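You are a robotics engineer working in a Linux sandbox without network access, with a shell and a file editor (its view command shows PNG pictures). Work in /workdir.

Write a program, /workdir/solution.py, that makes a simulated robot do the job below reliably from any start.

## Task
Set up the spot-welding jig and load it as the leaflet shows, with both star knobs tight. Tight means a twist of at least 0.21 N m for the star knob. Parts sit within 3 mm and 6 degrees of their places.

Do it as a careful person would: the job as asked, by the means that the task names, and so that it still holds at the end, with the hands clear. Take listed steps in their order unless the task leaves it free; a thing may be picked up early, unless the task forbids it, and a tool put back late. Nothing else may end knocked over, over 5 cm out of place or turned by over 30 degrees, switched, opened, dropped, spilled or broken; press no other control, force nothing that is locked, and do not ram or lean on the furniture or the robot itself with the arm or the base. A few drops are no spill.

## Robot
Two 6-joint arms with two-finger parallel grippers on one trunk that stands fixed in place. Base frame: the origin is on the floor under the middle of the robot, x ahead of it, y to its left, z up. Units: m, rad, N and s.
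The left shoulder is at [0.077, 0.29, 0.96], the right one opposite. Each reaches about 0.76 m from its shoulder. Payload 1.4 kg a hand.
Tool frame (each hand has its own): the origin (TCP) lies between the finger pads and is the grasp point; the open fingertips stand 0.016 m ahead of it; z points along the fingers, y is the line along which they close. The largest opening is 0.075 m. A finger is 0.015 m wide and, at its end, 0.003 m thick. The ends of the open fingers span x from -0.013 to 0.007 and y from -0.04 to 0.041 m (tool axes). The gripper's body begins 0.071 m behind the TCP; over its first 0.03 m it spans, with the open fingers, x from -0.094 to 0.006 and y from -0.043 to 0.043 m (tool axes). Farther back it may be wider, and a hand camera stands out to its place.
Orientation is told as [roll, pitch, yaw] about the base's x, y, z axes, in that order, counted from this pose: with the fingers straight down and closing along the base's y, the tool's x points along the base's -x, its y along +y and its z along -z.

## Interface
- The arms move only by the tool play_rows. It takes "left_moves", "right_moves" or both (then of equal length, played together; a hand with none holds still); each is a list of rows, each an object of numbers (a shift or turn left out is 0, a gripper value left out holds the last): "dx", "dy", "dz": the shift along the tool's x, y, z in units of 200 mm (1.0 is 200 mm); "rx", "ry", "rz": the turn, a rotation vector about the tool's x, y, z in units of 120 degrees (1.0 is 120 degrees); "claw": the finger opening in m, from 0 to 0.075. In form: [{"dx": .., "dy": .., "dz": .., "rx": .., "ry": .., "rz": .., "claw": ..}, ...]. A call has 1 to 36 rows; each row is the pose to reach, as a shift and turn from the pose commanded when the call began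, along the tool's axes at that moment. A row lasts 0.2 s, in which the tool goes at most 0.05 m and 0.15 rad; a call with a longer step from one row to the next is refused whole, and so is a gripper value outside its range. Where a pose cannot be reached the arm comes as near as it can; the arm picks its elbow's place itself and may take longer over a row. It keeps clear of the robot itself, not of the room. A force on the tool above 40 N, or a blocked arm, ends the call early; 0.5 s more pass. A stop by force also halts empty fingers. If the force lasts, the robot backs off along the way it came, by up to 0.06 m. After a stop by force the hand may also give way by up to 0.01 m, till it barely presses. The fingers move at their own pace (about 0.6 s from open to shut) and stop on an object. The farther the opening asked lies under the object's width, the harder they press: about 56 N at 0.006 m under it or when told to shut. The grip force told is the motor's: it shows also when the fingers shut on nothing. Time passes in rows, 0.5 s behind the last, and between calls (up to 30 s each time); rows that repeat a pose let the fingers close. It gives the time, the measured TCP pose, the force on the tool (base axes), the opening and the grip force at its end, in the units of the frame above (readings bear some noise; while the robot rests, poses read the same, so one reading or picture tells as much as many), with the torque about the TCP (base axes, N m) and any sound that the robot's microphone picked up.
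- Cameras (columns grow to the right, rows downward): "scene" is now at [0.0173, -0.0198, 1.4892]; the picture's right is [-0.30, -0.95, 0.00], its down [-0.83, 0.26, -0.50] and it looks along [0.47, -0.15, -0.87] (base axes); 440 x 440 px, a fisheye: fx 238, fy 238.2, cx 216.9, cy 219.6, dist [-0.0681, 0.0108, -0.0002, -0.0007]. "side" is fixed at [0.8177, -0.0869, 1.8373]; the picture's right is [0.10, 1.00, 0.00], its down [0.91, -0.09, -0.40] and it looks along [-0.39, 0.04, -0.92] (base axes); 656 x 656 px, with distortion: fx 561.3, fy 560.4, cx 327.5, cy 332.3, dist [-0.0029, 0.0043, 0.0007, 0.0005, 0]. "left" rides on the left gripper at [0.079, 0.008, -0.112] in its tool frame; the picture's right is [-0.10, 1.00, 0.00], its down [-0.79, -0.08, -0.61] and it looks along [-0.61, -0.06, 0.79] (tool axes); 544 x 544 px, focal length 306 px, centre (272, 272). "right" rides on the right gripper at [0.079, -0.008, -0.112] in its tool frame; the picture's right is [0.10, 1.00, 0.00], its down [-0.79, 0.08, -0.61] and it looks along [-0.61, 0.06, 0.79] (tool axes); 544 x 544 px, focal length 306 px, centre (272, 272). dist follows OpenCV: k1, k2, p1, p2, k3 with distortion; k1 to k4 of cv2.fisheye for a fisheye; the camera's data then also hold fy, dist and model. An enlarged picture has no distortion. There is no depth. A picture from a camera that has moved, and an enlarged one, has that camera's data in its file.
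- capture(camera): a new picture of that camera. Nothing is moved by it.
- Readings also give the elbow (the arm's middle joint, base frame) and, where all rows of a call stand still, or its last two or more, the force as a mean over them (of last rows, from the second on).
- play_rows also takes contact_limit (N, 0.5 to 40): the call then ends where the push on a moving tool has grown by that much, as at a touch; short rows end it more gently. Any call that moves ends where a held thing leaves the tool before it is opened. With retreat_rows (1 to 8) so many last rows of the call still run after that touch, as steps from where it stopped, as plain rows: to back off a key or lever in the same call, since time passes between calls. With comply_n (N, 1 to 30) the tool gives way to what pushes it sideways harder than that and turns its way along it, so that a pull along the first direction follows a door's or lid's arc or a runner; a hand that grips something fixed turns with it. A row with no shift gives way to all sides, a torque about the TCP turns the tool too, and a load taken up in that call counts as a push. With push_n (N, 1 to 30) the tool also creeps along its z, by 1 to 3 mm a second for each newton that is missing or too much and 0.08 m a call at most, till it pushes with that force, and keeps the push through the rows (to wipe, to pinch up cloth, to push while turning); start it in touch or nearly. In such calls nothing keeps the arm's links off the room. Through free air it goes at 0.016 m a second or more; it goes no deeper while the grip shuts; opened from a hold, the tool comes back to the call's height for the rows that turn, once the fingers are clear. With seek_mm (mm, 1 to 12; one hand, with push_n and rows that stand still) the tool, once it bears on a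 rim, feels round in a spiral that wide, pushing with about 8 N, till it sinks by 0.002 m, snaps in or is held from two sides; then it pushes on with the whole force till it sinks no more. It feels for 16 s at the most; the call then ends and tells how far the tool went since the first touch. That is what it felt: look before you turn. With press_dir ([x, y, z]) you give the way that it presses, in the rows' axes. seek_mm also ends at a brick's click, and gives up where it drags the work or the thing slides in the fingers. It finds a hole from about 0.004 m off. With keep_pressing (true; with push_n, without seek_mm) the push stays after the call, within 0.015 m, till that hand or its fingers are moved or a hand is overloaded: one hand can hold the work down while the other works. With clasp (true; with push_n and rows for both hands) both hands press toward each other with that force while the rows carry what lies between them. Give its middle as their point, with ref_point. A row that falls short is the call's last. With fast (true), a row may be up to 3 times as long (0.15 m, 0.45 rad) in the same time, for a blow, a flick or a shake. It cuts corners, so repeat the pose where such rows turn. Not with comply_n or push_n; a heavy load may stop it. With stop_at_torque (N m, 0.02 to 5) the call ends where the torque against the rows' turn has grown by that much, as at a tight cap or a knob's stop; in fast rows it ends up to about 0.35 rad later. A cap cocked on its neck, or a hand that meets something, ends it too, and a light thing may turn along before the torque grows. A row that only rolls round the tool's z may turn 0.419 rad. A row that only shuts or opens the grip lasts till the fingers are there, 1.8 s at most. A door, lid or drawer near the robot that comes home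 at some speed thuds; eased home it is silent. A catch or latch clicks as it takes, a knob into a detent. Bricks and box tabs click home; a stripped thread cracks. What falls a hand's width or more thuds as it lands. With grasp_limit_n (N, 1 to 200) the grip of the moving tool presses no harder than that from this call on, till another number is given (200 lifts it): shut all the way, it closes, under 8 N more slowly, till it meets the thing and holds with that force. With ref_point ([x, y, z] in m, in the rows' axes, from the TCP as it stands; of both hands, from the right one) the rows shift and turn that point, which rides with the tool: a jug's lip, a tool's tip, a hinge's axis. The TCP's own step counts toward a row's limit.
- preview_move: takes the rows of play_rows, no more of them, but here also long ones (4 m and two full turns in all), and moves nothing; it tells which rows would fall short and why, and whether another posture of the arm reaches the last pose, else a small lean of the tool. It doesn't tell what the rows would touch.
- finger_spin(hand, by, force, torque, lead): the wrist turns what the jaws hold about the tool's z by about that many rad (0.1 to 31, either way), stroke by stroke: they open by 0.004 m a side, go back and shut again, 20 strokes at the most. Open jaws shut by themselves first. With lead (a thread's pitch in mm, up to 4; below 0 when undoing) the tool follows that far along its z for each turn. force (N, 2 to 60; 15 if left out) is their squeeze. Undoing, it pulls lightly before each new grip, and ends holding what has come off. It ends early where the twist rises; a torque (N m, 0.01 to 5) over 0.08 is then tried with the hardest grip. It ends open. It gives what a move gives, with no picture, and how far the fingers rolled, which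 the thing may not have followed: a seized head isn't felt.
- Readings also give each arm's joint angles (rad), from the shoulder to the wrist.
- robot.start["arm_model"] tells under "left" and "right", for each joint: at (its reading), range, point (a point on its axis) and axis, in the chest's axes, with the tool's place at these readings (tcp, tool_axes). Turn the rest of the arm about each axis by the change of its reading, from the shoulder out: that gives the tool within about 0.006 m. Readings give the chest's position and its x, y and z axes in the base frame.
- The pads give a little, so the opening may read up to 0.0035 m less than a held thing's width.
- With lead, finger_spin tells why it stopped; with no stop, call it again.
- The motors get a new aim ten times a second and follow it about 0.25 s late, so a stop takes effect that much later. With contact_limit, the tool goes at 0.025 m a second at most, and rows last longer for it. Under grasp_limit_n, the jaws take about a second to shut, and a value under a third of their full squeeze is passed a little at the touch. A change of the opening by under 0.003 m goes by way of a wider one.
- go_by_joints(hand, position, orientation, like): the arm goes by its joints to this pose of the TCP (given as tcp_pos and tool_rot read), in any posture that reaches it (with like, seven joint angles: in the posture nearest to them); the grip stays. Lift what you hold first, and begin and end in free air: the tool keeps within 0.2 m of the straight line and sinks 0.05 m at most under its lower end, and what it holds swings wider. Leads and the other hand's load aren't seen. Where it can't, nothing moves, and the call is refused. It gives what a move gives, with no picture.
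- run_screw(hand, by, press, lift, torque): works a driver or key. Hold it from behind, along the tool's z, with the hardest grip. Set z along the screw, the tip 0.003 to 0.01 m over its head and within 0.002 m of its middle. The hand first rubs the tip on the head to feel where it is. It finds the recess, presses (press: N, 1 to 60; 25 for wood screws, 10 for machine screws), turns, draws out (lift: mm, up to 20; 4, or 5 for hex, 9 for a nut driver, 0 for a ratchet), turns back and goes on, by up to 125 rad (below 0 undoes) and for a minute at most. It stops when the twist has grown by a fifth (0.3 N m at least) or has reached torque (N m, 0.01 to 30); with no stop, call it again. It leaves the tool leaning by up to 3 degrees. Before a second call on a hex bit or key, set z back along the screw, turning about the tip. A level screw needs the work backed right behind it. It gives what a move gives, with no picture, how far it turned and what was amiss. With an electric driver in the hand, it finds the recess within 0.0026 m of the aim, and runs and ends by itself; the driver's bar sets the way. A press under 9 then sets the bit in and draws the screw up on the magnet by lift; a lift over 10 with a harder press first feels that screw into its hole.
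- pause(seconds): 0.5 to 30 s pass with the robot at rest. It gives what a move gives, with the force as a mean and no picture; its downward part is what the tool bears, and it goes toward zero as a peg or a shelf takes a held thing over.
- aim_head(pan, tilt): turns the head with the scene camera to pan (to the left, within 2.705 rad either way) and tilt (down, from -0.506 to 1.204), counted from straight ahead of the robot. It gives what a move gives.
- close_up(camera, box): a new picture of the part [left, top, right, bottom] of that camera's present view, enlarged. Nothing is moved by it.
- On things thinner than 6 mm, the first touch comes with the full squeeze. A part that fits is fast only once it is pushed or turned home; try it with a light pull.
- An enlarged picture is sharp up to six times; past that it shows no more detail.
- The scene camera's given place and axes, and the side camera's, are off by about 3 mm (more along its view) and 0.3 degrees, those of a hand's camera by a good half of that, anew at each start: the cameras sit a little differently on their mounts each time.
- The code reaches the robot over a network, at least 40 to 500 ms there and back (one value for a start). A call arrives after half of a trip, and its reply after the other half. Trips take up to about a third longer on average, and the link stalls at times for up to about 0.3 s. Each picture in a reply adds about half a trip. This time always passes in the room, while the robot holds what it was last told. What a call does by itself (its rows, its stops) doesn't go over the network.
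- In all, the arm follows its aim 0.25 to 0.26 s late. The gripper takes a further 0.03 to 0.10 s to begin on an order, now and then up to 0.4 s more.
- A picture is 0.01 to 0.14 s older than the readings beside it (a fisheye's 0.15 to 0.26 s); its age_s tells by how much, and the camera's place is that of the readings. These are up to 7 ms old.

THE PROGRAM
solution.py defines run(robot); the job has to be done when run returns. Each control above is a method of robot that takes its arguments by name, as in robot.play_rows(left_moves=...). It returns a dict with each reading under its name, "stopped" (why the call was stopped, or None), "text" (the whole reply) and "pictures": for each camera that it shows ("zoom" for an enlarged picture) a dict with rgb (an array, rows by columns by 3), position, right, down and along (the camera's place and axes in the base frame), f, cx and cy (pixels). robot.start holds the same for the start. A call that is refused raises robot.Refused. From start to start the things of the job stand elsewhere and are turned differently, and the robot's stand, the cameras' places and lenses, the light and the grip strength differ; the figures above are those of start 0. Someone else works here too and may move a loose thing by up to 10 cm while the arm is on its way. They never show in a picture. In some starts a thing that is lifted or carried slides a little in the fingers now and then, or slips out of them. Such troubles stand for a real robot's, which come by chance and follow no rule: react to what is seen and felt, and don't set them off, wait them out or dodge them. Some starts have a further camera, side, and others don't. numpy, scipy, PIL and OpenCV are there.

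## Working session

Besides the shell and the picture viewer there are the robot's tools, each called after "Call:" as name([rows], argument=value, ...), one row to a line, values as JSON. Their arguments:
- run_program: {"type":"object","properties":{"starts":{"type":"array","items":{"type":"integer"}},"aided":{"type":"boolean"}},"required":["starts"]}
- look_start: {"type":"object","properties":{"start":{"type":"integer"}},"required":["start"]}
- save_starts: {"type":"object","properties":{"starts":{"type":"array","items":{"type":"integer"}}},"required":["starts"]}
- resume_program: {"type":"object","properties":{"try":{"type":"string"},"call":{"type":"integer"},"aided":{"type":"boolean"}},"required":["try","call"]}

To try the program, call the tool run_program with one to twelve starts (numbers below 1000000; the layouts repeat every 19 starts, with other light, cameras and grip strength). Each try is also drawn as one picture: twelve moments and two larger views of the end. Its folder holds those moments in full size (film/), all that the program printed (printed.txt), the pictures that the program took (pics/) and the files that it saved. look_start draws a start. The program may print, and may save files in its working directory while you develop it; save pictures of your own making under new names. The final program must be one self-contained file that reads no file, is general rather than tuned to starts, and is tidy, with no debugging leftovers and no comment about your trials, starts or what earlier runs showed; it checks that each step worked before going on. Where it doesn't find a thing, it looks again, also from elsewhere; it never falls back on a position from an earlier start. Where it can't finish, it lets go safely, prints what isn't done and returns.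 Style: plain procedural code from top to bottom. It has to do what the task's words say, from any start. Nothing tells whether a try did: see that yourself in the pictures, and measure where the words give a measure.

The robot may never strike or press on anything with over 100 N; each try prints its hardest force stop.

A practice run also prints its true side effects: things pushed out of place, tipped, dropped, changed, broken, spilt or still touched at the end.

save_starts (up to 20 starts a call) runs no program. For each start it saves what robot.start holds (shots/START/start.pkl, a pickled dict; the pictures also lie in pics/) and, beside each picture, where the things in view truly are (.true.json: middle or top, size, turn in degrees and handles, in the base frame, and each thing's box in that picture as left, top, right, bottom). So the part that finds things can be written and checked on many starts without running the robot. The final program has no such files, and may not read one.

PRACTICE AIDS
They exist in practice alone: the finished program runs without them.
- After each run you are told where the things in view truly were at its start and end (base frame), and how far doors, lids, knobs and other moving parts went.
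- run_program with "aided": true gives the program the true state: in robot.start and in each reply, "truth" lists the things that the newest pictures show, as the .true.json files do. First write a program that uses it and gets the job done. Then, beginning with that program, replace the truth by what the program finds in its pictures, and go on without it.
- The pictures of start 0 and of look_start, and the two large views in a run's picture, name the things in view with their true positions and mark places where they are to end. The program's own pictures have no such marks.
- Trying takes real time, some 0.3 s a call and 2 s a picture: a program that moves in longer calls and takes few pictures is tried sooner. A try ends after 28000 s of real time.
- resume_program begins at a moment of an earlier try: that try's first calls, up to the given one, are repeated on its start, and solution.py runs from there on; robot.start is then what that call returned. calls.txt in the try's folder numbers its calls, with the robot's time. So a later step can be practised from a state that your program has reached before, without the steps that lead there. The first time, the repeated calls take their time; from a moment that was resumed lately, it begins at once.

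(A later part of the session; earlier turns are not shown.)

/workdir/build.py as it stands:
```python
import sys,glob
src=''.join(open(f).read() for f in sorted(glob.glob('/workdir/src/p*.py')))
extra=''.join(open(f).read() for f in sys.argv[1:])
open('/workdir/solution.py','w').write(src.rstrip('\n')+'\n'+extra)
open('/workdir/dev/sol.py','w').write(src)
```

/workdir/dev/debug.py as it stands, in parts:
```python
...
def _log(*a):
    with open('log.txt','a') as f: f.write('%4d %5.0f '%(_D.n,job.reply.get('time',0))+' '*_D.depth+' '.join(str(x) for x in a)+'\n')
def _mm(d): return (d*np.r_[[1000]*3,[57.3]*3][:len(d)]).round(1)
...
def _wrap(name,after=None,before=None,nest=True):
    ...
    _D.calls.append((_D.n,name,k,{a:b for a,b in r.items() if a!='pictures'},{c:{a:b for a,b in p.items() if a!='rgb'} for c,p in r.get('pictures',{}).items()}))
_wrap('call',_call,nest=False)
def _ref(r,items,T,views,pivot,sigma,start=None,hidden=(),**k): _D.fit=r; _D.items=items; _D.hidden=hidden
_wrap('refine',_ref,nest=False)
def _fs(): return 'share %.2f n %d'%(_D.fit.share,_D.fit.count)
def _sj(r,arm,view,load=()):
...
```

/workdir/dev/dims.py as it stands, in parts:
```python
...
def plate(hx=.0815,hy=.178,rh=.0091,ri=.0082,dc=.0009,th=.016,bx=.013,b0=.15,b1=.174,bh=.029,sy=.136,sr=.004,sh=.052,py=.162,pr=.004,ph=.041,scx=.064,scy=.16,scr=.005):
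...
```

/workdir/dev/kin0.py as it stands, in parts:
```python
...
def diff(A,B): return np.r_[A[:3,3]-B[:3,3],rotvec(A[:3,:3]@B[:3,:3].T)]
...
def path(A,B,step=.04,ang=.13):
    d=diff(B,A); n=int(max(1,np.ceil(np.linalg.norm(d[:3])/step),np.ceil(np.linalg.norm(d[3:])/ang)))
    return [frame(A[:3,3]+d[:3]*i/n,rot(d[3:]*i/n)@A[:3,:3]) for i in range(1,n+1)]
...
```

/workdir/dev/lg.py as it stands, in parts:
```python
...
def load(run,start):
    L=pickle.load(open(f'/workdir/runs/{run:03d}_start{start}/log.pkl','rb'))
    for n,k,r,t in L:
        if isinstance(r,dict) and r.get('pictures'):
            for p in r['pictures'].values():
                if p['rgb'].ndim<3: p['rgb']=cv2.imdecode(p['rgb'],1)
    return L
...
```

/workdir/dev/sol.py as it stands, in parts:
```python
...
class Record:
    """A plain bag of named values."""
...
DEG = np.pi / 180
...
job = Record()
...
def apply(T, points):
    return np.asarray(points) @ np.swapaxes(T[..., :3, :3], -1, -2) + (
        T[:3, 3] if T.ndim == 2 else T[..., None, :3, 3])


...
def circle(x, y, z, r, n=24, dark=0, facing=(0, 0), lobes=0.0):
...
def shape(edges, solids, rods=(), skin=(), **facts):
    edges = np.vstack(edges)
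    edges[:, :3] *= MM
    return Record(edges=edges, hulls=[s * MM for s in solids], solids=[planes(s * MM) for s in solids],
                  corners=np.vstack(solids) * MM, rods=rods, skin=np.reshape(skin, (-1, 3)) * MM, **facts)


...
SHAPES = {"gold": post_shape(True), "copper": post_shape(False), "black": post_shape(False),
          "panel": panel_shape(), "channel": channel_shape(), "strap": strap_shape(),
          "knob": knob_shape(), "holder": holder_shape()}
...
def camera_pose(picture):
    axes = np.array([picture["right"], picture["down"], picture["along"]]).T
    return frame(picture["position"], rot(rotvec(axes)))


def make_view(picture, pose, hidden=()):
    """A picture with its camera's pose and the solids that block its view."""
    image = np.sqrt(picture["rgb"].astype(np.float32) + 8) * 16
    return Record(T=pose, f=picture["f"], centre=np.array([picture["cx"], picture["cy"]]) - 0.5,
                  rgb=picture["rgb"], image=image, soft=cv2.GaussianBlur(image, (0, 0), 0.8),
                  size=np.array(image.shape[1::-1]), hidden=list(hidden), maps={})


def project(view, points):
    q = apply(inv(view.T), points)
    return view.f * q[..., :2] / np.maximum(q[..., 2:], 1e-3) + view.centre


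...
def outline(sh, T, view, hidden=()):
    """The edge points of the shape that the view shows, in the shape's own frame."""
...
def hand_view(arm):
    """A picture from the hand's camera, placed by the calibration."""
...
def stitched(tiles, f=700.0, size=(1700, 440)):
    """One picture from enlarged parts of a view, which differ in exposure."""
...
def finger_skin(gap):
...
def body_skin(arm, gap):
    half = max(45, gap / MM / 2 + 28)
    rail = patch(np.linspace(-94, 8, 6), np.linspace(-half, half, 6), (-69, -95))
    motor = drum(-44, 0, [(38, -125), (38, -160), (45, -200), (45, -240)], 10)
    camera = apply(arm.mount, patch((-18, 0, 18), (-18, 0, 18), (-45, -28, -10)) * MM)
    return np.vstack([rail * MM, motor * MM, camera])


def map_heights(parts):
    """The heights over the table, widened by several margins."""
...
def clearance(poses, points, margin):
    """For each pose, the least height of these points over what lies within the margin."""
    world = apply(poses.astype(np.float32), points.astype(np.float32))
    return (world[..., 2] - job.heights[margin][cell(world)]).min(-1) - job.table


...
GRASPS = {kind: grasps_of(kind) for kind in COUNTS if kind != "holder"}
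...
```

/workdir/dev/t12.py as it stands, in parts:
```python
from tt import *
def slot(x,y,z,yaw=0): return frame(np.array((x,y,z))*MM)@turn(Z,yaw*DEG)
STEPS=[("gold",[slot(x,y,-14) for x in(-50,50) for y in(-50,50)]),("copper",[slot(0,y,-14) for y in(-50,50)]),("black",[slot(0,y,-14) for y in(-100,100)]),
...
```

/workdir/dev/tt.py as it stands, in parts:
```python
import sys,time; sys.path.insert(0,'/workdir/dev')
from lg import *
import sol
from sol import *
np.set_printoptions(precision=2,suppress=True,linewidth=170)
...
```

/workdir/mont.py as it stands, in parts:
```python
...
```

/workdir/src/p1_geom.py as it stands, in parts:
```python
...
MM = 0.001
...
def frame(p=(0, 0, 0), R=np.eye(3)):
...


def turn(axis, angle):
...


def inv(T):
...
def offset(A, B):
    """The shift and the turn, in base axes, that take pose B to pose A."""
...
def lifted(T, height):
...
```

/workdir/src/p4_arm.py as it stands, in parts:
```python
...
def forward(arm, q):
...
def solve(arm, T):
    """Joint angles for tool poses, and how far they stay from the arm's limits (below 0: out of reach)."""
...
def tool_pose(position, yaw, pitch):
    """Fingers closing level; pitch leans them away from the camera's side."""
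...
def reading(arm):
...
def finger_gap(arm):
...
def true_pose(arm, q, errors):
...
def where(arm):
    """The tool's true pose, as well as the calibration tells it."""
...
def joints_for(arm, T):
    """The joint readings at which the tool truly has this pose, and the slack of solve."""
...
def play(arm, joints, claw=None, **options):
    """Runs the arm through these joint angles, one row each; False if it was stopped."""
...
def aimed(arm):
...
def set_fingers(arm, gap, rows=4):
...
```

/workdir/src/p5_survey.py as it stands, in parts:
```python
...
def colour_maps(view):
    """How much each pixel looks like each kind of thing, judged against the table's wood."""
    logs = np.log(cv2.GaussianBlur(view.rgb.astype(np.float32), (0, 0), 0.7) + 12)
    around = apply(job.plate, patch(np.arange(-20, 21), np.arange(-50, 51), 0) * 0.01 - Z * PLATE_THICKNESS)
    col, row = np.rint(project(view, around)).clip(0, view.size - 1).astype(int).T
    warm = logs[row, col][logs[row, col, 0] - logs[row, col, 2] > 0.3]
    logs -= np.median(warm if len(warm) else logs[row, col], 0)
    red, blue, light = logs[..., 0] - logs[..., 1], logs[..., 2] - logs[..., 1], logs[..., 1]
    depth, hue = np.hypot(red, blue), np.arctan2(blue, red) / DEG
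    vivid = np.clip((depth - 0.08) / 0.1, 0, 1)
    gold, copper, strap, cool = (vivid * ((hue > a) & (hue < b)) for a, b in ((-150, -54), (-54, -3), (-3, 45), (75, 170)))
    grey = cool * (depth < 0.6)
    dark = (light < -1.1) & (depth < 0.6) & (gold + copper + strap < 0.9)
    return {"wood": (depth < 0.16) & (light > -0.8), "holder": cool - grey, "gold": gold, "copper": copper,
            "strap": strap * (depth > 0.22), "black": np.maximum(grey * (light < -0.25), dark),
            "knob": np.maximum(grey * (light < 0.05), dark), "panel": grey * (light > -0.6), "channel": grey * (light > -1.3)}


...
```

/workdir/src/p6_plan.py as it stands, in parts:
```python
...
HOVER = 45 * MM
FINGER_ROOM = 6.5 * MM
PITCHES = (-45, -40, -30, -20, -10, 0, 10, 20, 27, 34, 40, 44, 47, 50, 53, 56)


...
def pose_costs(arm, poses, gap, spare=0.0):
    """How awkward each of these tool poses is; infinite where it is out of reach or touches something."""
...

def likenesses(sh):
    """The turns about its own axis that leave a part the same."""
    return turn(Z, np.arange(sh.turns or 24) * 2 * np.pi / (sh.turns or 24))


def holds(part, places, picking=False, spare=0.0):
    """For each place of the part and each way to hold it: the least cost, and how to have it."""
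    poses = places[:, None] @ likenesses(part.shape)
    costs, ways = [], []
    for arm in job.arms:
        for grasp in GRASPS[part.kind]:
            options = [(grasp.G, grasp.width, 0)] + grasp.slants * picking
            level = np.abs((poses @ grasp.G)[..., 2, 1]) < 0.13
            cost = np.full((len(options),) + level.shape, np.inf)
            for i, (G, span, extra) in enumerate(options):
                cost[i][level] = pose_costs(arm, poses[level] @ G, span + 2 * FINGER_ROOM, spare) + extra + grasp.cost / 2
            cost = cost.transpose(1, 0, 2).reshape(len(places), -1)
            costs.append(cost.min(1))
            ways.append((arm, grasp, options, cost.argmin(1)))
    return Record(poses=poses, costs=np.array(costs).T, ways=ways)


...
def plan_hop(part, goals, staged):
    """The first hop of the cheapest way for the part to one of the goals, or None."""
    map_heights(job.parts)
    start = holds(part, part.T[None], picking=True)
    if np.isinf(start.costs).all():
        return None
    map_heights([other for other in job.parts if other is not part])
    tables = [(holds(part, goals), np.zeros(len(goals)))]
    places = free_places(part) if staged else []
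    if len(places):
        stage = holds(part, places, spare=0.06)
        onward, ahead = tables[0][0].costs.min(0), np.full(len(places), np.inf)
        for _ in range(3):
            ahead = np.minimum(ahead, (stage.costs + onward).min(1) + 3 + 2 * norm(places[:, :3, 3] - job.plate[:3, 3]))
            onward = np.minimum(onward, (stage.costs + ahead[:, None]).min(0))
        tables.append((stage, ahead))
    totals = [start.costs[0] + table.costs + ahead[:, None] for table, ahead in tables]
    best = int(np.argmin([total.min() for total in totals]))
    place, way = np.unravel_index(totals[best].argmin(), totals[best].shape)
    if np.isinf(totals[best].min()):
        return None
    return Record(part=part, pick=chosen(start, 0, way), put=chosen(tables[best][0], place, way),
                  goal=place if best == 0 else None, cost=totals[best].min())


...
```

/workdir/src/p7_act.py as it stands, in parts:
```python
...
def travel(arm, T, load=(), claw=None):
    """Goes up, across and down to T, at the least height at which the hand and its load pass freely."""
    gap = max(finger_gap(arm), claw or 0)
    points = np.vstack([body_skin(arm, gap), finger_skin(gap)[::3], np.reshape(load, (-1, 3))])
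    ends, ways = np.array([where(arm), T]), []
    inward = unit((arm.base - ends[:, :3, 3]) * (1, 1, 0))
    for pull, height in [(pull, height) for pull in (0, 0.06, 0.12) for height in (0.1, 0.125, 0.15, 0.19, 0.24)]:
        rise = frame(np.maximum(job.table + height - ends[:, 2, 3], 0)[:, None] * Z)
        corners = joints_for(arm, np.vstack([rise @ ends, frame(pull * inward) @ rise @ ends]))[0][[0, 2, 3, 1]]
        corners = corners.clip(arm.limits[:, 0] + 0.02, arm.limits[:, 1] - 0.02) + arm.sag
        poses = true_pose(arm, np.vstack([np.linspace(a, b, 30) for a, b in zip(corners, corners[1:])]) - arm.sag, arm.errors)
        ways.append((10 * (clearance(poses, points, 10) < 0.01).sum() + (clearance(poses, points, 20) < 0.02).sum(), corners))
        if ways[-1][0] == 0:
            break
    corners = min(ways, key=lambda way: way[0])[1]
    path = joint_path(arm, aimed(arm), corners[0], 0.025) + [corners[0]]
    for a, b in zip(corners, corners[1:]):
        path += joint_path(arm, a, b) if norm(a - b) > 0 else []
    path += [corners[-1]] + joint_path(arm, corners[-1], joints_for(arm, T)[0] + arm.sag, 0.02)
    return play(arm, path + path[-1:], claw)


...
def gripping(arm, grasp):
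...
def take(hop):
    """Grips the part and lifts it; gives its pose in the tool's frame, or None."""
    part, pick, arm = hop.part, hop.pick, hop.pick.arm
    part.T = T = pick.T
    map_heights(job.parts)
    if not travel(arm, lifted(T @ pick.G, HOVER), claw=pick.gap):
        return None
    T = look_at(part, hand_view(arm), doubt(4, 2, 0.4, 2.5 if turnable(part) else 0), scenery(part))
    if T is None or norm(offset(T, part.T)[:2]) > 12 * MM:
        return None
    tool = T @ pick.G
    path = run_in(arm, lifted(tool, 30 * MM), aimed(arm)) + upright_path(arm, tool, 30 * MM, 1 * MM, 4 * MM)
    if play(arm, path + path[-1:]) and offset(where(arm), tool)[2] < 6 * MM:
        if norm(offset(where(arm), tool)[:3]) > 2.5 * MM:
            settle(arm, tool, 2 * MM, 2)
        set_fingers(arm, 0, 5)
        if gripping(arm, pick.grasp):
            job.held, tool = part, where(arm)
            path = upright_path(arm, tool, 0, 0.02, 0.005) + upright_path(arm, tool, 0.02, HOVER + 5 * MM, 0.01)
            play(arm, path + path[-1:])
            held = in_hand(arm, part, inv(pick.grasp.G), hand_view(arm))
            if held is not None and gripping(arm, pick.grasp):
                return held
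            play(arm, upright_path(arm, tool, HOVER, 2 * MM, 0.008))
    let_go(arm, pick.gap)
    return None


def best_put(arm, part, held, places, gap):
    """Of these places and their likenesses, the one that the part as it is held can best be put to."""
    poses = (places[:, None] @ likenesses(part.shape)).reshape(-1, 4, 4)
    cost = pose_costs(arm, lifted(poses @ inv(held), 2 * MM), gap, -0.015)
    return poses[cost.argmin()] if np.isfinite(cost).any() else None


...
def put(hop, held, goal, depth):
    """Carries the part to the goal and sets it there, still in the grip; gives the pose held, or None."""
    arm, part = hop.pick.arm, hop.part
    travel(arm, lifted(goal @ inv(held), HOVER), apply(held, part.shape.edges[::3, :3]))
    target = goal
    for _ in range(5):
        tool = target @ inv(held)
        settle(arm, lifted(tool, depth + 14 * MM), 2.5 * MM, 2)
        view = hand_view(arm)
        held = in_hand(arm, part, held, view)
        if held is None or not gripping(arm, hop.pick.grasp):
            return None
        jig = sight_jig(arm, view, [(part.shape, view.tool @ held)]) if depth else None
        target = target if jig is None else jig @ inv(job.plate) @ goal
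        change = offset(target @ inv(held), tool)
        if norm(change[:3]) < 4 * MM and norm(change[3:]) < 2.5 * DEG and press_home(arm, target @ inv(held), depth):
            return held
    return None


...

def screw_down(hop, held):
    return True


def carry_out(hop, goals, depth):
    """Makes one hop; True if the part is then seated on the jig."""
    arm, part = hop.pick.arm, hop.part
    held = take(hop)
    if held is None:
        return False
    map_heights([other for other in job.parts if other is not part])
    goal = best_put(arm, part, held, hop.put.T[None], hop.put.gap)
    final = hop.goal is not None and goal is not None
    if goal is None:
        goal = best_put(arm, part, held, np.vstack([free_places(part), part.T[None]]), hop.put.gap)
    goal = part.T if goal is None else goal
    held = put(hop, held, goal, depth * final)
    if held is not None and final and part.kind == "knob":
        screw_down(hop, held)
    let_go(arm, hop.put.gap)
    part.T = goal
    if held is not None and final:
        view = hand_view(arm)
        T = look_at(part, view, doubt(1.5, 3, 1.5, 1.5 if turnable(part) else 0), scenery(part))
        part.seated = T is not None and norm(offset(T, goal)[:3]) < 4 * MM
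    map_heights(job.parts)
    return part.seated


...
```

```bash
cd /workdir; cat > dev/rr.py <<'E'
import sys,time,pickle,glob,json,os; sys.path.insert(0,'/workdir/dev'); sys.path.insert(0,'/workdir')
from mont import mont
import sol
from sol import *
np.set_printoptions(precision=2,suppress=True,linewidth=170)
class Run:
    def __init__(s,run,start):
        s.dir=glob.glob(f'/workdir/runs/{run:03d}_start{start}')[0]; s.calls=pickle.load(open(s.dir+'/calls.pkl','rb'))
        files=sorted((f for f in glob.glob(s.dir+'/pics/*.png') if not os.path.basename(f).startswith('000')),key=lambda f:int(os.path.basename(f).split('_')[0]))
        s.file={}; it=iter(files)
        for n,name,k,r,p in s.calls:
            if name in('capture','close_up'): s.file[n]=next(it)
        s.by={c[0]:c for c in s.calls}
    def pic(s,n):
        p=dict(list(s.by[n][4].values())[0]); p['rgb']=cv2.imread(s.file[n])[:,:,::-1].copy(); return p
    def states(s): return sorted(int(f[-8:-4]) for f in glob.glob(s.dir+'/dbg/state_*.pkl'))
    def state(s,n):
        st=pickle.load(open(s.dir+'/dbg/state_%04d.pkl'%n,'rb')); vars(job).update(st)
        job.parts=[Record(**q,shape=SHAPES[q['kind']]) for q in st['parts']]; job.arms=[Record(**a) for a in st['arms']]
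        job.top=np.unpackbits(st['top'])[:500000].reshape(500,1000); job.strange=cv2.imdecode(st['strange'],0).astype(np.float32)/500
        job.reply=[c[3] for c in s.calls if c[0]<=n and 'left_tcp_pos' in c[3]][-1]; map_heights(job.parts)
    def overview(s,n):
        n=max(c[0] for c in s.calls if c[0]<=n and c[1]=='close_up' and c[2]['camera']=='scene')
        t=[s.pic(i) for i in range(n-3,n+1)]; return make_view(stitched(t),getattr(job,'levelling',np.eye(4))@camera_pose(t[0]))
    def hand(s,n):
        arm=[a for a in job.arms if a.name==s.by[n][2]['camera']][0]; job.reply=[c[3] for c in s.calls if c[0]<=n and 'left_tcp_pos' in c[3]][-1]
        job.robot=Record(capture=lambda camera:{'pictures':{camera:s.pic(n)}}); return arm,hand_view(arm)
def draw(view,items,scale=2,img=None,hidden=(),col=(0,255,0)):
    if img is None: img=cv2.resize(view.rgb[:,:,::-1].astype(np.uint8),None,fx=scale,fy=scale,interpolation=cv2.INTER_CUBIC)
    for sh,T in items:
        e=outline(sh,T,view,hidden)
        if len(e):
            for p in (project(view,apply(T,e[:,:3]))+.5)*scale-.5: cv2.circle(img,(int(p[0]*16),int(p[1]*16)),8,col,-1,cv2.LINE_AA,4)
    return img
def desc(c):
    T=c.T@c.G; return '%s %s yaw%d p%d s%d'%(c.arm.name,T[:3,3].round(3),round(np.arctan2(-T[0,1],T[1,1])/DEG),round(np.arctan2(-T[2,0],-T[2,2])/DEG),round(np.arcsin(T[2,1])/DEG))
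E
python3 build.py; OMP_NUM_THREADS=1 python3 - <<'E'
import sys; sys.path.insert(0,'dev')
from rr import *
R=Run(9,3); R.state(109); v=R.overview(109)
logs = np.log(cv2.GaussianBlur(v.rgb.astype(np.float32), (0, 0), 0.7) + 12)
w=np.median(logs[360:400,500:900].reshape(-1,3),0); print(np.exp(w)-12)
for n,(x,y) in dict(s1=(978,322),s2=(858,326),cop=(429,251),cop2=(688,243),copside=(440,263),gold=(691,172)).items():
    l=logs[y,x]-w; r,b=l[0]-l[1],l[2]-l[1]; print(n,v.rgb[y,x],np.hypot(r,b),np.arctan2(b,r)/DEG,l[1])
E
```

```text
[165.89 127.86  85.66]
s1 [250.95 165.   152.95] 0.3267798 61.705605 0.23569489
s2 [237.4  137.98 124.99] 0.37733704 45.077053 0.07012749
cop [188.15 115.53  72.21] 0.21571001 -14.483507 -0.0902133
cop2 [221.31 155.46 104.13] 0.09056124 -3.930387 0.18026686
copside [127.    58.68  22.99] 0.5559938 -38.53629 -0.6829829
gold [222.04 193.04  98.19] 0.28595534 -111.945244 0.37513494
```

```bash
cd /workdir; OMP_NUM_THREADS=1 python3 - <<'E'
import sys; sys.path.insert(0,'dev')
from rr import *
R=Run(9,3); R.state(86)
part=[q for q in job.parts if q.kind=='gold' and not q.seated][0]
map_heights([q for q in job.parts if q is not part])
job.reply=R.by[92][3]; arm=job.arms[0]; print(where(arm)[:3,3], job.table, job.plate[:3,3])
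m=(job.heights[2]*2500).clip(0,255).astype(np.uint8)[::-1,::-1]; cv2.imwrite('v/a.png',np.dstack([m,m,np.maximum(m,job.top[::-1,::-1]*70)])[50:450,100:900])
for n in (94,95):
    rows=R.by[n][2]['left_moves']; print(len(rows))
T=tool_pose((.51,-.05,.815),-45*DEG,27*DEG)
gap=.024
points = np.vstack([body_skin(arm, gap), finger_skin(gap)[::3], apply(inv(GRASPS['gold'][8].G),part.shape.edges[::3,:3])])
ends = np.array([where(arm), T])
for height in (0.1, 0.125, 0.15, 0.19, 0.24):
        rise = frame(np.maximum(job.table + height - ends[:, 2, 3], 0)[:, None] * Z)
        corners,sl = joints_for(arm, rise @ ends)
        poses = true_pose(arm, np.linspace(*corners,30), arm.errors)
        print(height,sl,clearance(poses, points, 10).min(),clearance(poses, points, 20).round(3)[::3]*1000)
E
```

```text
[0.6  0.29 0.8 ] 0.7344089784912524 [ 0.46 -0.    0.75]
27
19
0.1 [0.42 0.25] -0.09748894360584592 [ 66. -98. -98. -98. -97. -97.  62.  49.  49.  49.]
0.125 [0.35 0.19] -0.07243144896549558 [ 91. -73. -73. -73. -72. -72.  88.  74.  74.  74.]
0.15 [0.27 0.11] -0.0473260917953906 [116. -48. -48. -47. -47. -47. 113. 100.  99.  99.]
0.19 [ 0.12 -0.04] -0.007109467058604713 [156.  -8.  -8.  -7.  -7.  -7. 153. 139. 139. 138.]
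0.24 [-0.11 -0.25] 0.14992397639232302 [200. 200. 199. 199. 198. 181. 180. 149. 149. 178.]
```

View /workdir/v/a.png

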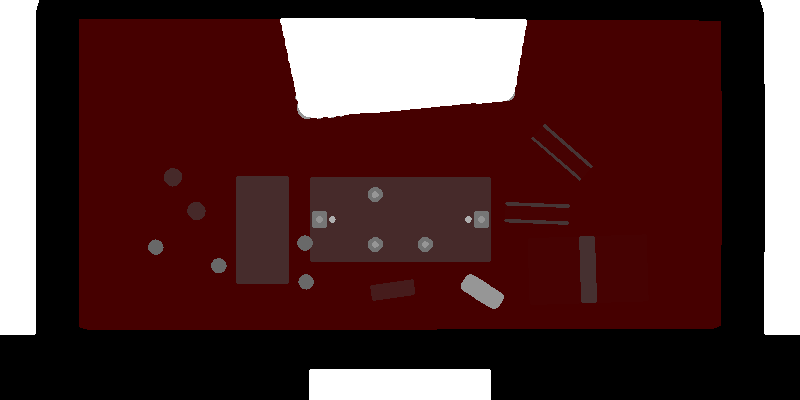

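```bash
cd /workdir; python3 - <<'E'
import re
p='src/p7_act.py'; s=open(p).read()
s=s.replace("for pull in (0, 0.06, 0.12) for height in (0.1, 0.125, 0.15, 0.19, 0.24)]","for height in (0.1, 0.125, 0.15, 0.19, 0.24) for pull in (0, 0.05, 0.1)]")
open(p,'w').write(s)
p='src/p5_survey.py'; s=open(p).read()
s=s.replace("(-3, 45), (75, 170)","(-3, 72), (78, 170)")
open(p,'w').write(s)
E
python3 build.py; OMP_NUM_THREADS=1 python3 - <<'E'
import sys; sys.path.insert(0,'dev')
from rr import *
R=Run(9,3); R.state(86); arm=job.arms[0]; arm.errors[:]=0
print(arm.limits, arm.tcp, arm.links)
for r in (.40,.44,.48,.50,.52,.54,.56,.58,.60):
    out=[]
    for p in (0,10,20,27,34,40,47,53):
        a=np.arange(-180,180,5)*DEG
        T=tool_pose(np.tile(arm.base*(1,1,0)+(r,0,.74+.018+.041+.02),(len(a),1)),a,np.full(len(a),p*DEG))
        ok=np.minimum(solve(arm,T)[1],solve(arm,lifted(T,.03))[1])>.03
        runs=np.split(a[ok],np.flatnonzero(np.diff(np.flatnonzero(ok))>1)+1)
        b=max(runs,key=len); out.append('p%d:%s'%(p,'%d..%d'%(b[0]/DEG,b[-1]/DEG) if len(b) else '-'))
    print(r,' '.join(out))
E
```

```text
[[-3.02  2.58]
 [-1.54  2.06]
 [ 0.03  3.05]
 [-1.54  1.54]
 [-1.54  1.54]
 [-2.06  2.06]] [ 0.04 -0.    0.17] (np.float64(0.020000999975001262), np.float64(0.2639538974896941), np.float64(0.2521755935851049), np.float64(0.074002725575595))
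0.4 p0:-119..119 p10:-115..115 p20:-110..110 p27:-105..105 p34:-100..100 p40:-100..100 p47:-95..95 p53:-90..90
0.44 p0:-119..119 p10:-115..115 p20:-110..110 p27:-105..105 p34:-105..105 p40:-100..100 p47:-95..95 p53:-90..90
0.48 p0:-119..-40 p10:-115..115 p20:-110..110 p27:-105..105 p34:-95..95 p40:-95..95 p47:-90..90 p53:-85..85
0.5 p0:-119..-75 p10:-115..115 p20:-100..100 p27:-95..95 p34:-90..90 p40:-85..85 p47:-85..85 p53:-85..85
0.52 p0:-119..-100 p10:- p20:-80..80 p27:-80..80 p34:-80..80 p40:-80..80 p47:-80..80 p53:-80..80
0.54 p0:- p10:- p20:-50..50 p27:-65..65 p34:-70..70 p40:-75..75 p47:-75..75 p53:-75..75
0.56 p0:- p10:- p20:- p27:-50..50 p34:-59..59 p40:-65..65 p47:-70..70 p53:-70..70
0.58 p0:- p10:- p20:- p27:-25..25 p34:-50..50 p40:-55..55 p47:-59..59 p53:-65..65
0.6 p0:- p10:- p20:- p27:- p34:-29..29 p40:-45..45 p47:-55..55 p53:-59..59
```

```bash
cd /workdir; python3 - <<'E'
p='src/p6_plan.py'; s=open(p).read()
s=s.replace('''def holds(part, places, picking=False, spare=0.0):
    """For each place of the part and each way to hold it: the least cost, and how to have it."""
    poses = places[:, None] @ likenesses(part.shape)
''','''def twisting_costs(arm, poses, G, gap, spare, sweep):
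    """The same for a tool that holds a part at these poses and has to turn it both ways by sweep."""
    cost = pose_costs(arm, poses @ G, gap, spare)
    for a in (-sweep, sweep) if sweep else ():
        ok = np.isfinite(cost)
        cost[ok] = np.maximum(cost[ok], pose_costs(arm, poses[ok] @ turn(Z, a) @ G, gap, spare))
    return cost


def holds(part, places, picking=False, spare=0.0, sweep=0.0):
    """For each place of the part and each way to hold it: the least cost, and how to have it."""
    poses = places[:, None] @ likenesses(0 if sweep else part.shape.turns)
''')
s=s.replace("cost[i][level] = pose_costs(arm, poses[level] @ G, span + 2 * FINGER_ROOM, spare) + extra + grasp.cost / 2",
"cost[i][level] = twisting_costs(arm, poses[level], G, span + 2 * FINGER_ROOM, spare, sweep) + extra + grasp.cost / 2")
s=s.replace('''def likenesses(sh):
    """The turns about its own axis that leave a part the same."""
    return turn(Z, np.arange(sh.turns or 24) * 2 * np.pi / (sh.turns or 24))


''','')
s=s.replace('''def twisting_costs''','''def likenesses(turns):
    """The turns about its own axis that leave a part the same; 0 stands for a round part."""
    return turn(Z, np.arange(turns or 24) * 2 * np.pi / (turns or 24))


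def twisting_costs''')
s=s.replace("tables = [(holds(part, goals), np.zeros(len(goals)))]","tables = [(holds(part, goals, sweep=SWEEP * (part.kind == \"knob\")), np.zeros(len(goals)))]")
s=s.replace("FINGER_ROOM = 6.5 * MM\n","FINGER_ROOM = 6.5 * MM\nSWEEP = 45 * DEG\n")
open(p,'w').write(s)

p='src/p7_act.py'; s=open(p).read()
s=s.replace('''def best_put(arm, part, held, places, gap):''','''def best_put(arm, part, held, places, gap, sweep=0.0):''')
s=s.replace('''    poses = (places[:, None] @ likenesses(part.shape)).reshape(-1, 4, 4)
    cost = pose_costs(arm, lifted(poses @ inv(held), 2 * MM), gap, -0.015)''','''    poses = (places[:, None] @ likenesses(0 if sweep else part.shape.turns)).reshape(-1, 4, 4)
    cost = twisting_costs(arm, lifted(poses, 2 * MM), inv(held), gap, -0.015, sweep)''')
s=s.replace('''    target = goal
    for _ in range(5):
''','''    target = goal
    for _ in range(5):
        if not gripping(arm, hop.pick.grasp):
            break
''')
s=s.replace('''            return held
    return None


def slot''','''            hop.target = target
            return held
    return None


def slot''')
s=s.replace('''    goal = best_put(arm, part, held, hop.put.T[None], hop.put.gap)
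''','''    goal = best_put(arm, part, held, hop.put.T[None], hop.put.gap, SWEEP * (part.kind == "knob" and hop.goal is not None))
''')
s=s.replace('''def screw_down(hop, held):
    return True
''','''def arc(arm, axis, G, start, end, sink=0.0):
    """Joint angles that turn the tool about the upright axis, and lower it by sink on the way."""
    share = np.linspace(0, 1, int(abs(end - start) / 0.12) + 2)[1:]
    poses = frame(-sink * share[:, None] * Z) @ axis @ turn(Z, start + (end - start) * share) @ G
    return list(joints_for(arm, poses)[0] + arm.sag)


def screw_down(hop, held):
    """Turns the knob down its stud, stroke by stroke, till the twist rises; True if it did."""
    arm, axis, G, gap = hop.pick.arm, hop.target, inv(held), 48 * MM
    angles = np.arange(-120, 121, 5) * DEG
    free = np.isfinite(pose_costs(arm, axis @ turn(Z, angles) @ G, gap, -0.01))
    high = angles[24 + np.r_[free[24:], False].argmin() - 1]
    low = angles[24 - np.r_[free[24::-1], False].argmin() + 1]
    stroke = np.clip((high - low + 0.01) // (60 * DEG), 1, 3) * 60 * DEG
    start = np.clip(stroke / 2, low + stroke, high)
    sink = THREAD * stroke / (2 * np.pi)
    play(arm, arc(arm, lifted(axis, -3 * MM), G, 0, start))
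    for _ in range(int(12 * MM / sink)):
        if not play(arm, arc(arm, lifted(axis, -2 * MM), G, start, start - stroke, sink), stop_at_torque=0.35):
            return True
        axis = lifted(axis, -sink)
        path = arc(arm, axis, G, start - stroke, start)
        play(arm, [aimed(arm)] * 3 + path + path[-1:], gap)
        set_fingers(arm, 0, 1)
    return False
''')
s=s.replace('''        screw_down(hop, held)
''','''        screw_down(hop, held)
        goal = lifted(goal, -8.8 * MM)
''')
s=s.replace("def slot(x","THREAD = 1.25 * MM\n\n\ndef slot(x")
open(p,'w').write(s)
p='dev/debug.py'; s=open(p).read()
s=s.replace("_wrap('call',_call,nest=False)","""_wrap('call',_call,nest=False)
def _pl(r,arm,j,claw=None,**k):
    if 'stop_at_torque' in k: _log('stroke',r,_mm(offset(reading(arm),forward(arm,j[-1]))),'z %.1f'%((where(arm)[2,3]-job.plate[2,3])*1000),'F',job.reply[arm.name+'_force'],'M',job.reply[arm.name+'_wrist_torque'],'gap %.1f'%(finger_gap(arm)*1000))
_wrap('play',_pl,nest=False)""")
open(p,'w').write(s)
E
grep -n "likenesses" src/*.py; python3 build.py dev/debug.py; cd dev; OMP_NUM_THREADS=1 timeout 500 python3 t12.py 0 0 6 17
```

```text
src/p6_plan.py:91:def likenesses(turns):
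src/p6_plan.py:107:    poses = places[:, None] @ likenesses(0 if sweep else part.shape.turns)
src/p7_act.py:148:    """Of these places and their likenesses, the one that the part as it is held can best be put to."""
src/p7_act.py:149:    poses = (places[:, None] @ likenesses(0 if sweep else part.shape.turns)).reshape(-1, 4, 4)
0 16 hops 25 s gol(l p40 s0>p40 5.1) cop(l p40 s0>p40 4.4) str(r p-10 s0>p-10* 5.8)
6 16 hops 27 s gol(l p44 s0>p44 4.9) pan(l p40 s0>p40 4.8) cha(r p20 s13>p20* 8.9)
17 13 hops 25 s FAIL:gold[[0.701, 0.096]] bla(r p44 s0>p44 6.3) cha(r p40 s0>p40 5.8) FAIL:knob[[0.744, 0.214]]
```

```bash
cd /workdir; python3 build.py dev/debug.py; python3 -c "import ast;ast.parse(open('solution.py').read())"; grep -n "def screw_down" solution.py; ls runs | tail -3
```

```text
1272:def screw_down(hop, held):
008_start2
009_start3
009_start9
```

Call:
run_program(starts=[0,1,2,4,9,13], aided=true)

```text
start 0: the program crashed; ended at 882 s after 411 calls; force stops 0; side effects: none; picture: runs/010_start0/film.png
truly, at the start (base frame, m): locating post middle [0.542, 0.33, 0.768], turned 71.0 degrees; locating post middle [0.581, 0.031, 0.768], turned -114.0 degrees; locating post middle [0.649, 0.195, 0.768], turned 27.0 degrees; locating post middle [0.566, 0.112, 0.768], turned 5.0 degrees; rest post middle [0.33, -0.12, 0.761], turned -6.0 degrees; rest post middle [0.585, 0.269, 0.761], turned -2.0 degrees; backing post middle [0.654, 0.095, 0.761], turned -2.0 degrees; backing post middle [0.462, 0.296, 0.761], turned -140.0 degrees; ribbed panel middle [0.354, -0.441, 0.75], turned 106.0 degrees; steel channel middle [0.553, -0.334, 0.751], turned -60.0 degrees; clamp strap middle [0.593, -0.202, 0.746], turned -109.0 degrees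; steel channel middle [0.488, -0.5, 0.751], turned -173.0 degrees; clamp strap middle [0.318, -0.246, 0.746], turned 58.0 degrees; star knob middle [0.273, 0.124, 0.749], turned 157.0 degrees; star knob middle [0.277, 0.236, 0.749], turned -179.0 degrees; blue post holder middle [0.44, 0.175, 0.749], turned -90.0 degrees
truly, at the end (base frame, m): locating post middle [0.41, -0.05, 0.772], turned 27.0 degrees; locating post middle [0.41, -0.15, 0.772], turned -141.0 degrees; locating post middle [0.51, -0.15, 0.772], turned 27.0 degrees; locating post middle [0.51, -0.05, 0.772], turned -25.0 degrees; rest post middle [0.46, -0.2, 0.765], turned 129.0 degrees; rest post middle [0.46, 0.0, 0.765], turned 120.0 degrees; backing post middle [0.46, -0.15, 0.765], turned -2.0 degrees; backing post middle [0.46, -0.05, 0.765], turned 145.0 degrees; ribbed panel middle [0.459, -0.099, 0.796], turned 90.0 degrees; steel channel middle [0.46, -0.05, 0.799], turned -90.0 degrees; clamp strap middle [0.46, 0.033, 0.794], turned 90.0 degrees; steel channel middle [0.46, -0.15, 0.799], turned -90.0 degrees; clamp strap middle [0.46, -0.233, 0.794], turned -90.0 degrees; star knob middle [0.46, -0.236, 0.816], turned 59.0 degrees; star knob middle [0.277, 0.236, 0.749], turned -179.0 degrees; leaflet middle [0.756, -0.164, 0.873], turned -96.0 degrees
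Traceback (most recent call last):
  File "solution.py", line 1420, in run
    try: _run(robot)
         ~~~~^^^^^^^
  File "solution.py", line 1347, in run
    if not do_step(kind, slots, depth):
           ~~~~~~~^^^^^^^^^^^^^^^^^^^^
  File "solution.py", line 1329, in do_step
    if learn_arm(hop.pick.arm) and carry_out(hop, goals, depth):
                                   ~~~~~~~~~^^^^^^^^^^^^^^^^^^^
  File "solution.py", line 1372, in g
    try: r=f(*a,**k)
           ~^^^^^^^^
  File "solution.py", line 1307, in carry_out
    screw_down(hop, held)
    ~~~~~~~~~~^^^^^^^^^^^
  File "solution.py", line 1284, in screw_down
    if not play(arm, arc(arm, lifted(axis, -2 * MM), G, start, start - stroke, sink), stop_at_torque=0.35):
           ~~~~^^^^^^^^^^^^^^^^^^^^^^^^^^^^^^^^^^^^^^^^^^^^^^^^^^^^^^^^^^^^^^^^^^^^^^^^^^^^^^^^^^^^^^^^^^^
  File "solution.py", line 1372, in g
    try: r=f(*a,**k)
           ~^^^^^^^^
  File "solution.py", line 548, in play
    reply = call("play_rows", **{arm.name + "_moves": rows}, **options)
  File "solution.py", line 1372, in g
    try: r=f(*a,**k)
           ~^^^^^^^^
  File "solution.py", line 532, in call
    reply = getattr(job.robot, name)(**arguments)
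Refused: row 1 steps farther than a row can; nothing moved

start 1: the program ran to its end; ended at 472 s after 241 calls; force stops 0; side effects: none; picture: runs/010_start1/film.png
truly, at the start (base frame, m): locating post middle [0.389, 0.551, 0.768], turned 159.0 degrees; locating post middle [0.606, 0.186, 0.768], turned -63.0 degrees; locating post middle [0.43, 0.634, 0.768], turned -83.0 degrees; locating post middle [0.689, 0.44, 0.768], turned 109.0 degrees; rest post middle [0.518, 0.392, 0.761], turned 62.0 degrees; rest post middle [0.297, 0.211, 0.761], turned 168.0 degrees; backing post middle [0.287, 0.565, 0.761], turned -13.0 degrees; backing post middle [0.331, 0.397, 0.761], turned -86.0 degrees; ribbed panel middle [0.387, -0.246, 0.75], turned 92.0 degrees; steel channel middle [0.652, 0.009, 0.751], turned 2.0 degrees; clamp strap middle [0.31, 0.314, 0.746], turned -24.0 degrees; steel channel middle [0.532, -0.142, 0.751], turned 23.0 degrees; clamp strap middle [0.318, 0.106, 0.746], turned 113.0 degrees; star knob middle [0.546, 0.583, 0.749], turned 17.0 degrees; star knob middle [0.285, 0.461, 0.749], turned 115.0 degrees; blue post holder middle [0.44, 0.475, 0.749], turned -90.0 degrees
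truly, at the end (base frame, m): locating post middle [0.41, 0.25, 0.772], turned -81.0 degrees; locating post middle [0.511, 0.234, 0.786], turned -93.0 degrees; locating post middle [0.41, 0.15, 0.772], turned 37.0 degrees; locating post middle [0.51, 0.15, 0.772], turned 139.0 degrees; rest post middle [0.518, 0.392, 0.761], turned 62.0 degrees; rest post middle [0.297, 0.211, 0.761], turned 168.0 degrees; backing post middle [0.287, 0.565, 0.761], turned -13.0 degrees; backing post middle [0.331, 0.397, 0.761], turned -86.0 degrees; ribbed panel middle [0.387, -0.246, 0.75], turned 92.0 degrees; steel channel middle [0.652, 0.009, 0.751], turned 2.0 degrees; clamp strap middle [0.31, 0.314, 0.746], turned -24.0 degrees; steel channel middle [0.532, -0.142, 0.751], turned 23.0 degrees; clamp strap middle [0.318, 0.106, 0.746], turned 113.0 degrees; star knob middle [0.546, 0.583, 0.749], turned 17.0 degrees; star knob middle [0.285, 0.461, 0.749], turned 115.0 degrees; blue post holder middle [0.44, 0.475, 0.749], turned -90.0 degrees
Not done from this step on: gold

start 2: the program ran to its end; ended at 837 s after 330 calls; force stops 0; side effects: none; picture: runs/010_start2/film.png
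truly, at the start (base frame, m): locating post middle [0.269, 0.36, 0.768], turned -90.0 degrees; locating post middle [0.382, 0.636, 0.768], turned -178.0 degrees; locating post middle [0.335, 0.383, 0.768], turned 10.0 degrees; locating post middle [0.645, 0.566, 0.768], turned 38.0 degrees; rest post middle [0.306, 0.202, 0.761], turned 44.0 degrees; rest post middle [0.621, 0.38, 0.761], turned 162.0 degrees; backing post middle [0.295, 0.544, 0.761], turned -14.0 degrees; backing post middle [0.289, 0.487, 0.761], turned 63.0 degrees; ribbed panel middle [0.377, -0.132, 0.75], turned -103.0 degrees; steel channel middle [0.615, 0.123, 0.751], turned -162.0 degrees; clamp strap middle [0.317, 0.288, 0.746], turned -82.0 degrees; steel channel middle [0.613, -0.108, 0.751], turned -139.0 degrees; clamp strap middle [0.294, 0.094, 0.746], turned 98.0 degrees; star knob middle [0.611, 0.489, 0.749], turned -55.0 degrees; star knob middle [0.511, 0.671, 0.749], turned -179.0 degrees; blue post holder middle [0.44, 0.475, 0.749], turned -90.0 degrees
truly, at the end (base frame, m): locating post middle [0.51, 0.15, 0.772], turned -165.0 degrees; locating post middle [0.41, 0.15, 0.772], turned 122.0 degrees; locating post middle [0.41, 0.25, 0.772], turned -20.0 degrees; locating post middle [0.51, 0.25, 0.772], turned -9.0 degrees; rest post middle [0.46, 0.3, 0.765], turned -1.0 degrees; rest post middle [0.46, 0.1, 0.765], turned 129.0 degrees; backing post middle [0.46, 0.15, 0.765], turned -89.0 degrees; backing post middle [0.46, 0.25, 0.765], turned 169.0 degrees; ribbed panel middle [0.46, 0.2, 0.796], turned -90.0 degrees; steel channel middle [0.615, 0.123, 0.751], turned -162.0 degrees; clamp strap middle [0.317, 0.288, 0.746], turned -82.0 degrees; steel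 channel middle [0.613, -0.108, 0.751], turned -139.0 degrees; clamp strap middle [0.294, 0.094, 0.746], turned 98.0 degrees; star knob middle [0.611, 0.489, 0.749], turned -55.0 degrees; star knob middle [0.511, 0.671, 0.749], turned -179.0 degrees; blue post holder middle [0.44, 0.475, 0.749], turned -90.0 degrees
Not done from this step on: channel

start 4: the program ran to its end; ended at 670 s after 301 calls; force stops 1, the hardest at 40 N; side effects: jg pin0 on the floor; picture: runs/010_start4/film.png
truly, at the start (base frame, m): locating post middle [0.299, 0.335, 0.768], turned 75.0 degrees; locating post middle [0.606, 0.052, 0.768], turned -24.0 degrees; locating post middle [0.314, 0.236, 0.768], turned 143.0 degrees; locating post middle [0.605, 0.144, 0.768], turned -179.0 degrees; rest post middle [0.432, 0.25, 0.752], turned -5.0 degrees; rest post middle [0.435, 0.415, 0.761], turned -166.0 degrees; backing post middle [0.28, 0.538, 0.761], turned -93.0 degrees; backing post middle [0.589, 0.458, 0.761], turned 180.0 degrees; ribbed panel middle [0.362, -0.333, 0.75], turned -97.0 degrees; steel channel middle [0.569, -0.218, 0.751], turned 51.0 degrees; clamp strap middle [0.312, 0.137, 0.746], turned -32.0 degrees; steel channel middle [0.522, -0.368, 0.751], turned 35.0 degrees; clamp strap middle [0.322, -0.15, 0.746], turned 57.0 degrees; star knob middle [0.49, 0.442, 0.749], turned -136.0 degrees; star knob middle [0.418, 0.512, 0.749], turned -18.0 degrees; blue post holder middle [0.44, 0.325, 0.749], turned -90.0 degrees
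truly, at the end (base frame, m): locating post middle [0.148, 0.247, 0.013], turned 126.0 degrees; locating post middle [0.415, 0.004, 0.77], turned 148.0 degrees; locating post middle [0.41, 0.1, 0.772], turned -157.0 degrees; locating post middle [0.454, 0.05, 0.77], turned 144.0 degrees; rest post middle [0.432, 0.25, 0.752], turned -5.0 degrees; rest post middle [0.435, 0.415, 0.761], turned -166.0 degrees; backing post middle [0.28, 0.538, 0.761], turned -93.0 degrees; backing post middle [0.589, 0.458, 0.761], turned 180.0 degrees; ribbed panel middle [0.362, -0.333, 0.75], turned -97.0 degrees; steel channel middle [0.569, -0.218, 0.751], turned 51.0 degrees; clamp strap middle [0.312, 0.137, 0.746], turned -32.0 degrees; steel channel middle [0.522, -0.368, 0.751], turned 35.0 degrees; clamp strap middle [0.322, -0.15, 0.746], turned 57.0 degrees; star knob middle [0.49, 0.442, 0.749], turned -136.0 degrees; star knob middle [0.418, 0.512, 0.749], turned -18.0 degrees
Not done from this step on: gold

start 9: the program ran to its end; ended at 388 s after 243 calls; force stops 0; side effects: none; picture: runs/010_start9/film.png
truly, at the start (base frame, m): locating post middle [0.3, 0.347, 0.768], turned -101.0 degrees; locating post middle [0.62, 0.131, 0.768], turned 54.0 degrees; locating post middle [0.655, 0.302, 0.768], turned 10.0 degrees; locating post middle [0.325, 0.583, 0.768], turned -150.0 degrees; rest post middle [0.563, 0.482, 0.761], turned -53.0 degrees; rest post middle [0.551, 0.539, 0.761], turned -64.0 degrees; backing post middle [0.265, 0.234, 0.761], turned 5.0 degrees; backing post middle [0.368, 0.509, 0.761], turned 3.0 degrees; ribbed panel middle [0.368, -0.31, 0.75], turned -103.0 degrees; steel channel middle [0.575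, -0.077, 0.751], turned -27.0 degrees; clamp strap middle [0.334, 0.251, 0.746], turned -96.0 degrees; steel channel middle [0.599, -0.223, 0.751], turned 143.0 degrees; clamp strap middle [0.309, 0.061, 0.746], turned -67.0 degrees; star knob middle [0.612, 0.234, 0.749], turned 38.0 degrees; star knob middle [0.579, 0.302, 0.749], turned 4.0 degrees; blue post holder middle [0.44, 0.375, 0.749], turned -90.0 degrees
truly, at the end (base frame, m): locating post middle [0.41, 0.05, 0.772], turned 124.0 degrees; locating post middle [0.515, 0.126, 0.786], turned 23.0 degrees; locating post middle [0.51, 0.15, 0.772], turned -35.0 degrees; locating post middle [0.41, 0.15, 0.772], turned 150.0 degrees; rest post middle [0.563, 0.482, 0.761], turned -53.0 degrees; rest post middle [0.551, 0.539, 0.761], turned -64.0 degrees; backing post middle [0.265, 0.234, 0.761], turned 5.0 degrees; backing post middle [0.368, 0.509, 0.761], turned 3.0 degrees; ribbed panel middle [0.368, -0.31, 0.75], turned -103.0 degrees; steel channel middle [0.575, -0.077, 0.751], turned -27.0 degrees; clamp strap middle [0.334, 0.251, 0.746], turned -96.0 degrees; steel channel middle [0.599, -0.223, 0.751], turned 143.0 degrees; clamp strap middle [0.309, 0.061, 0.746], turned -67.0 degrees; star knob middle [0.612, 0.234, 0.749], turned 38.0 degrees; star knob middle [0.579, 0.302, 0.749], turned 4.0 degrees
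Not done from this step on: gold

start 13: the program ran to its end; ended at 1167 s after 559 calls; force stops 0; side effects: none; picture: runs/010_start13/film.png
truly, at the start (base frame, m): locating post middle [0.317, 0.21, 0.768], turned -39.0 degrees; locating post middle [0.339, 0.653, 0.768], turned 22.0 degrees; locating post middle [0.315, 0.289, 0.768], turned -180.0 degrees; locating post middle [0.578, 0.599, 0.768], turned -72.0 degrees; rest post middle [0.283, 0.482, 0.761], turned 107.0 degrees; rest post middle [0.58, 0.472, 0.761], turned 116.0 degrees; backing post middle [0.519, 0.576, 0.761], turned -96.0 degrees; backing post middle [0.524, 0.393, 0.761], turned 69.0 degrees; ribbed panel middle [0.388, -0.245, 0.75], turned 110.0 degrees; steel channel middle [0.657, -0.002, 0.751], turned 82.0 degrees; clamp strap middle [0.326, 0.353, 0.746], turned -24.0 degrees; steel channel middle [0.619, -0.177, 0.751], turned 166.0 degrees; clamp strap middle [0.303, 0.109, 0.746], turned -17.0 degrees; star knob middle [0.502, 0.704, 0.749], turned -126.0 degrees; star knob middle [0.284, 0.617, 0.749], turned 43.0 degrees; blue post holder middle [0.44, 0.475, 0.749], turned -90.0 degrees
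truly, at the end (base frame, m): locating post middle [0.41, 0.15, 0.772], turned 81.0 degrees; locating post middle [0.51, 0.25, 0.772], turned -37.0 degrees; locating post middle [0.41, 0.25, 0.772], turned 76.0 degrees; locating post middle [0.51, 0.15, 0.772], turned -116.0 degrees; rest post middle [0.46, 0.3, 0.765], turned -134.0 degrees; rest post middle [0.46, 0.1, 0.765], turned -49.0 degrees; backing post middle [0.46, 0.15, 0.765], turned -125.0 degrees; backing post middle [0.46, 0.25, 0.765], turned 40.0 degrees; ribbed panel middle [0.46, 0.199, 0.796], turned 90.0 degrees; steel channel middle [0.46, 0.249, 0.799], turned 90.0 degrees; clamp strap middle [0.46, 0.333, 0.794], turned 90.0 degrees; steel channel middle [0.459, 0.15, 0.799], turned 90.0 degrees; clamp strap middle [0.46, 0.067, 0.794], turned -90.0 degrees; star knob middle [0.67, 0.281, 0.759], turned 103.0 degrees; star knob middle [0.496, 0.316, 0.767], turned -132.0 degrees; blue post holder middle [0.44, 0.475, 0.749], turned -90.0 degrees
Not done from this step on: knob
```

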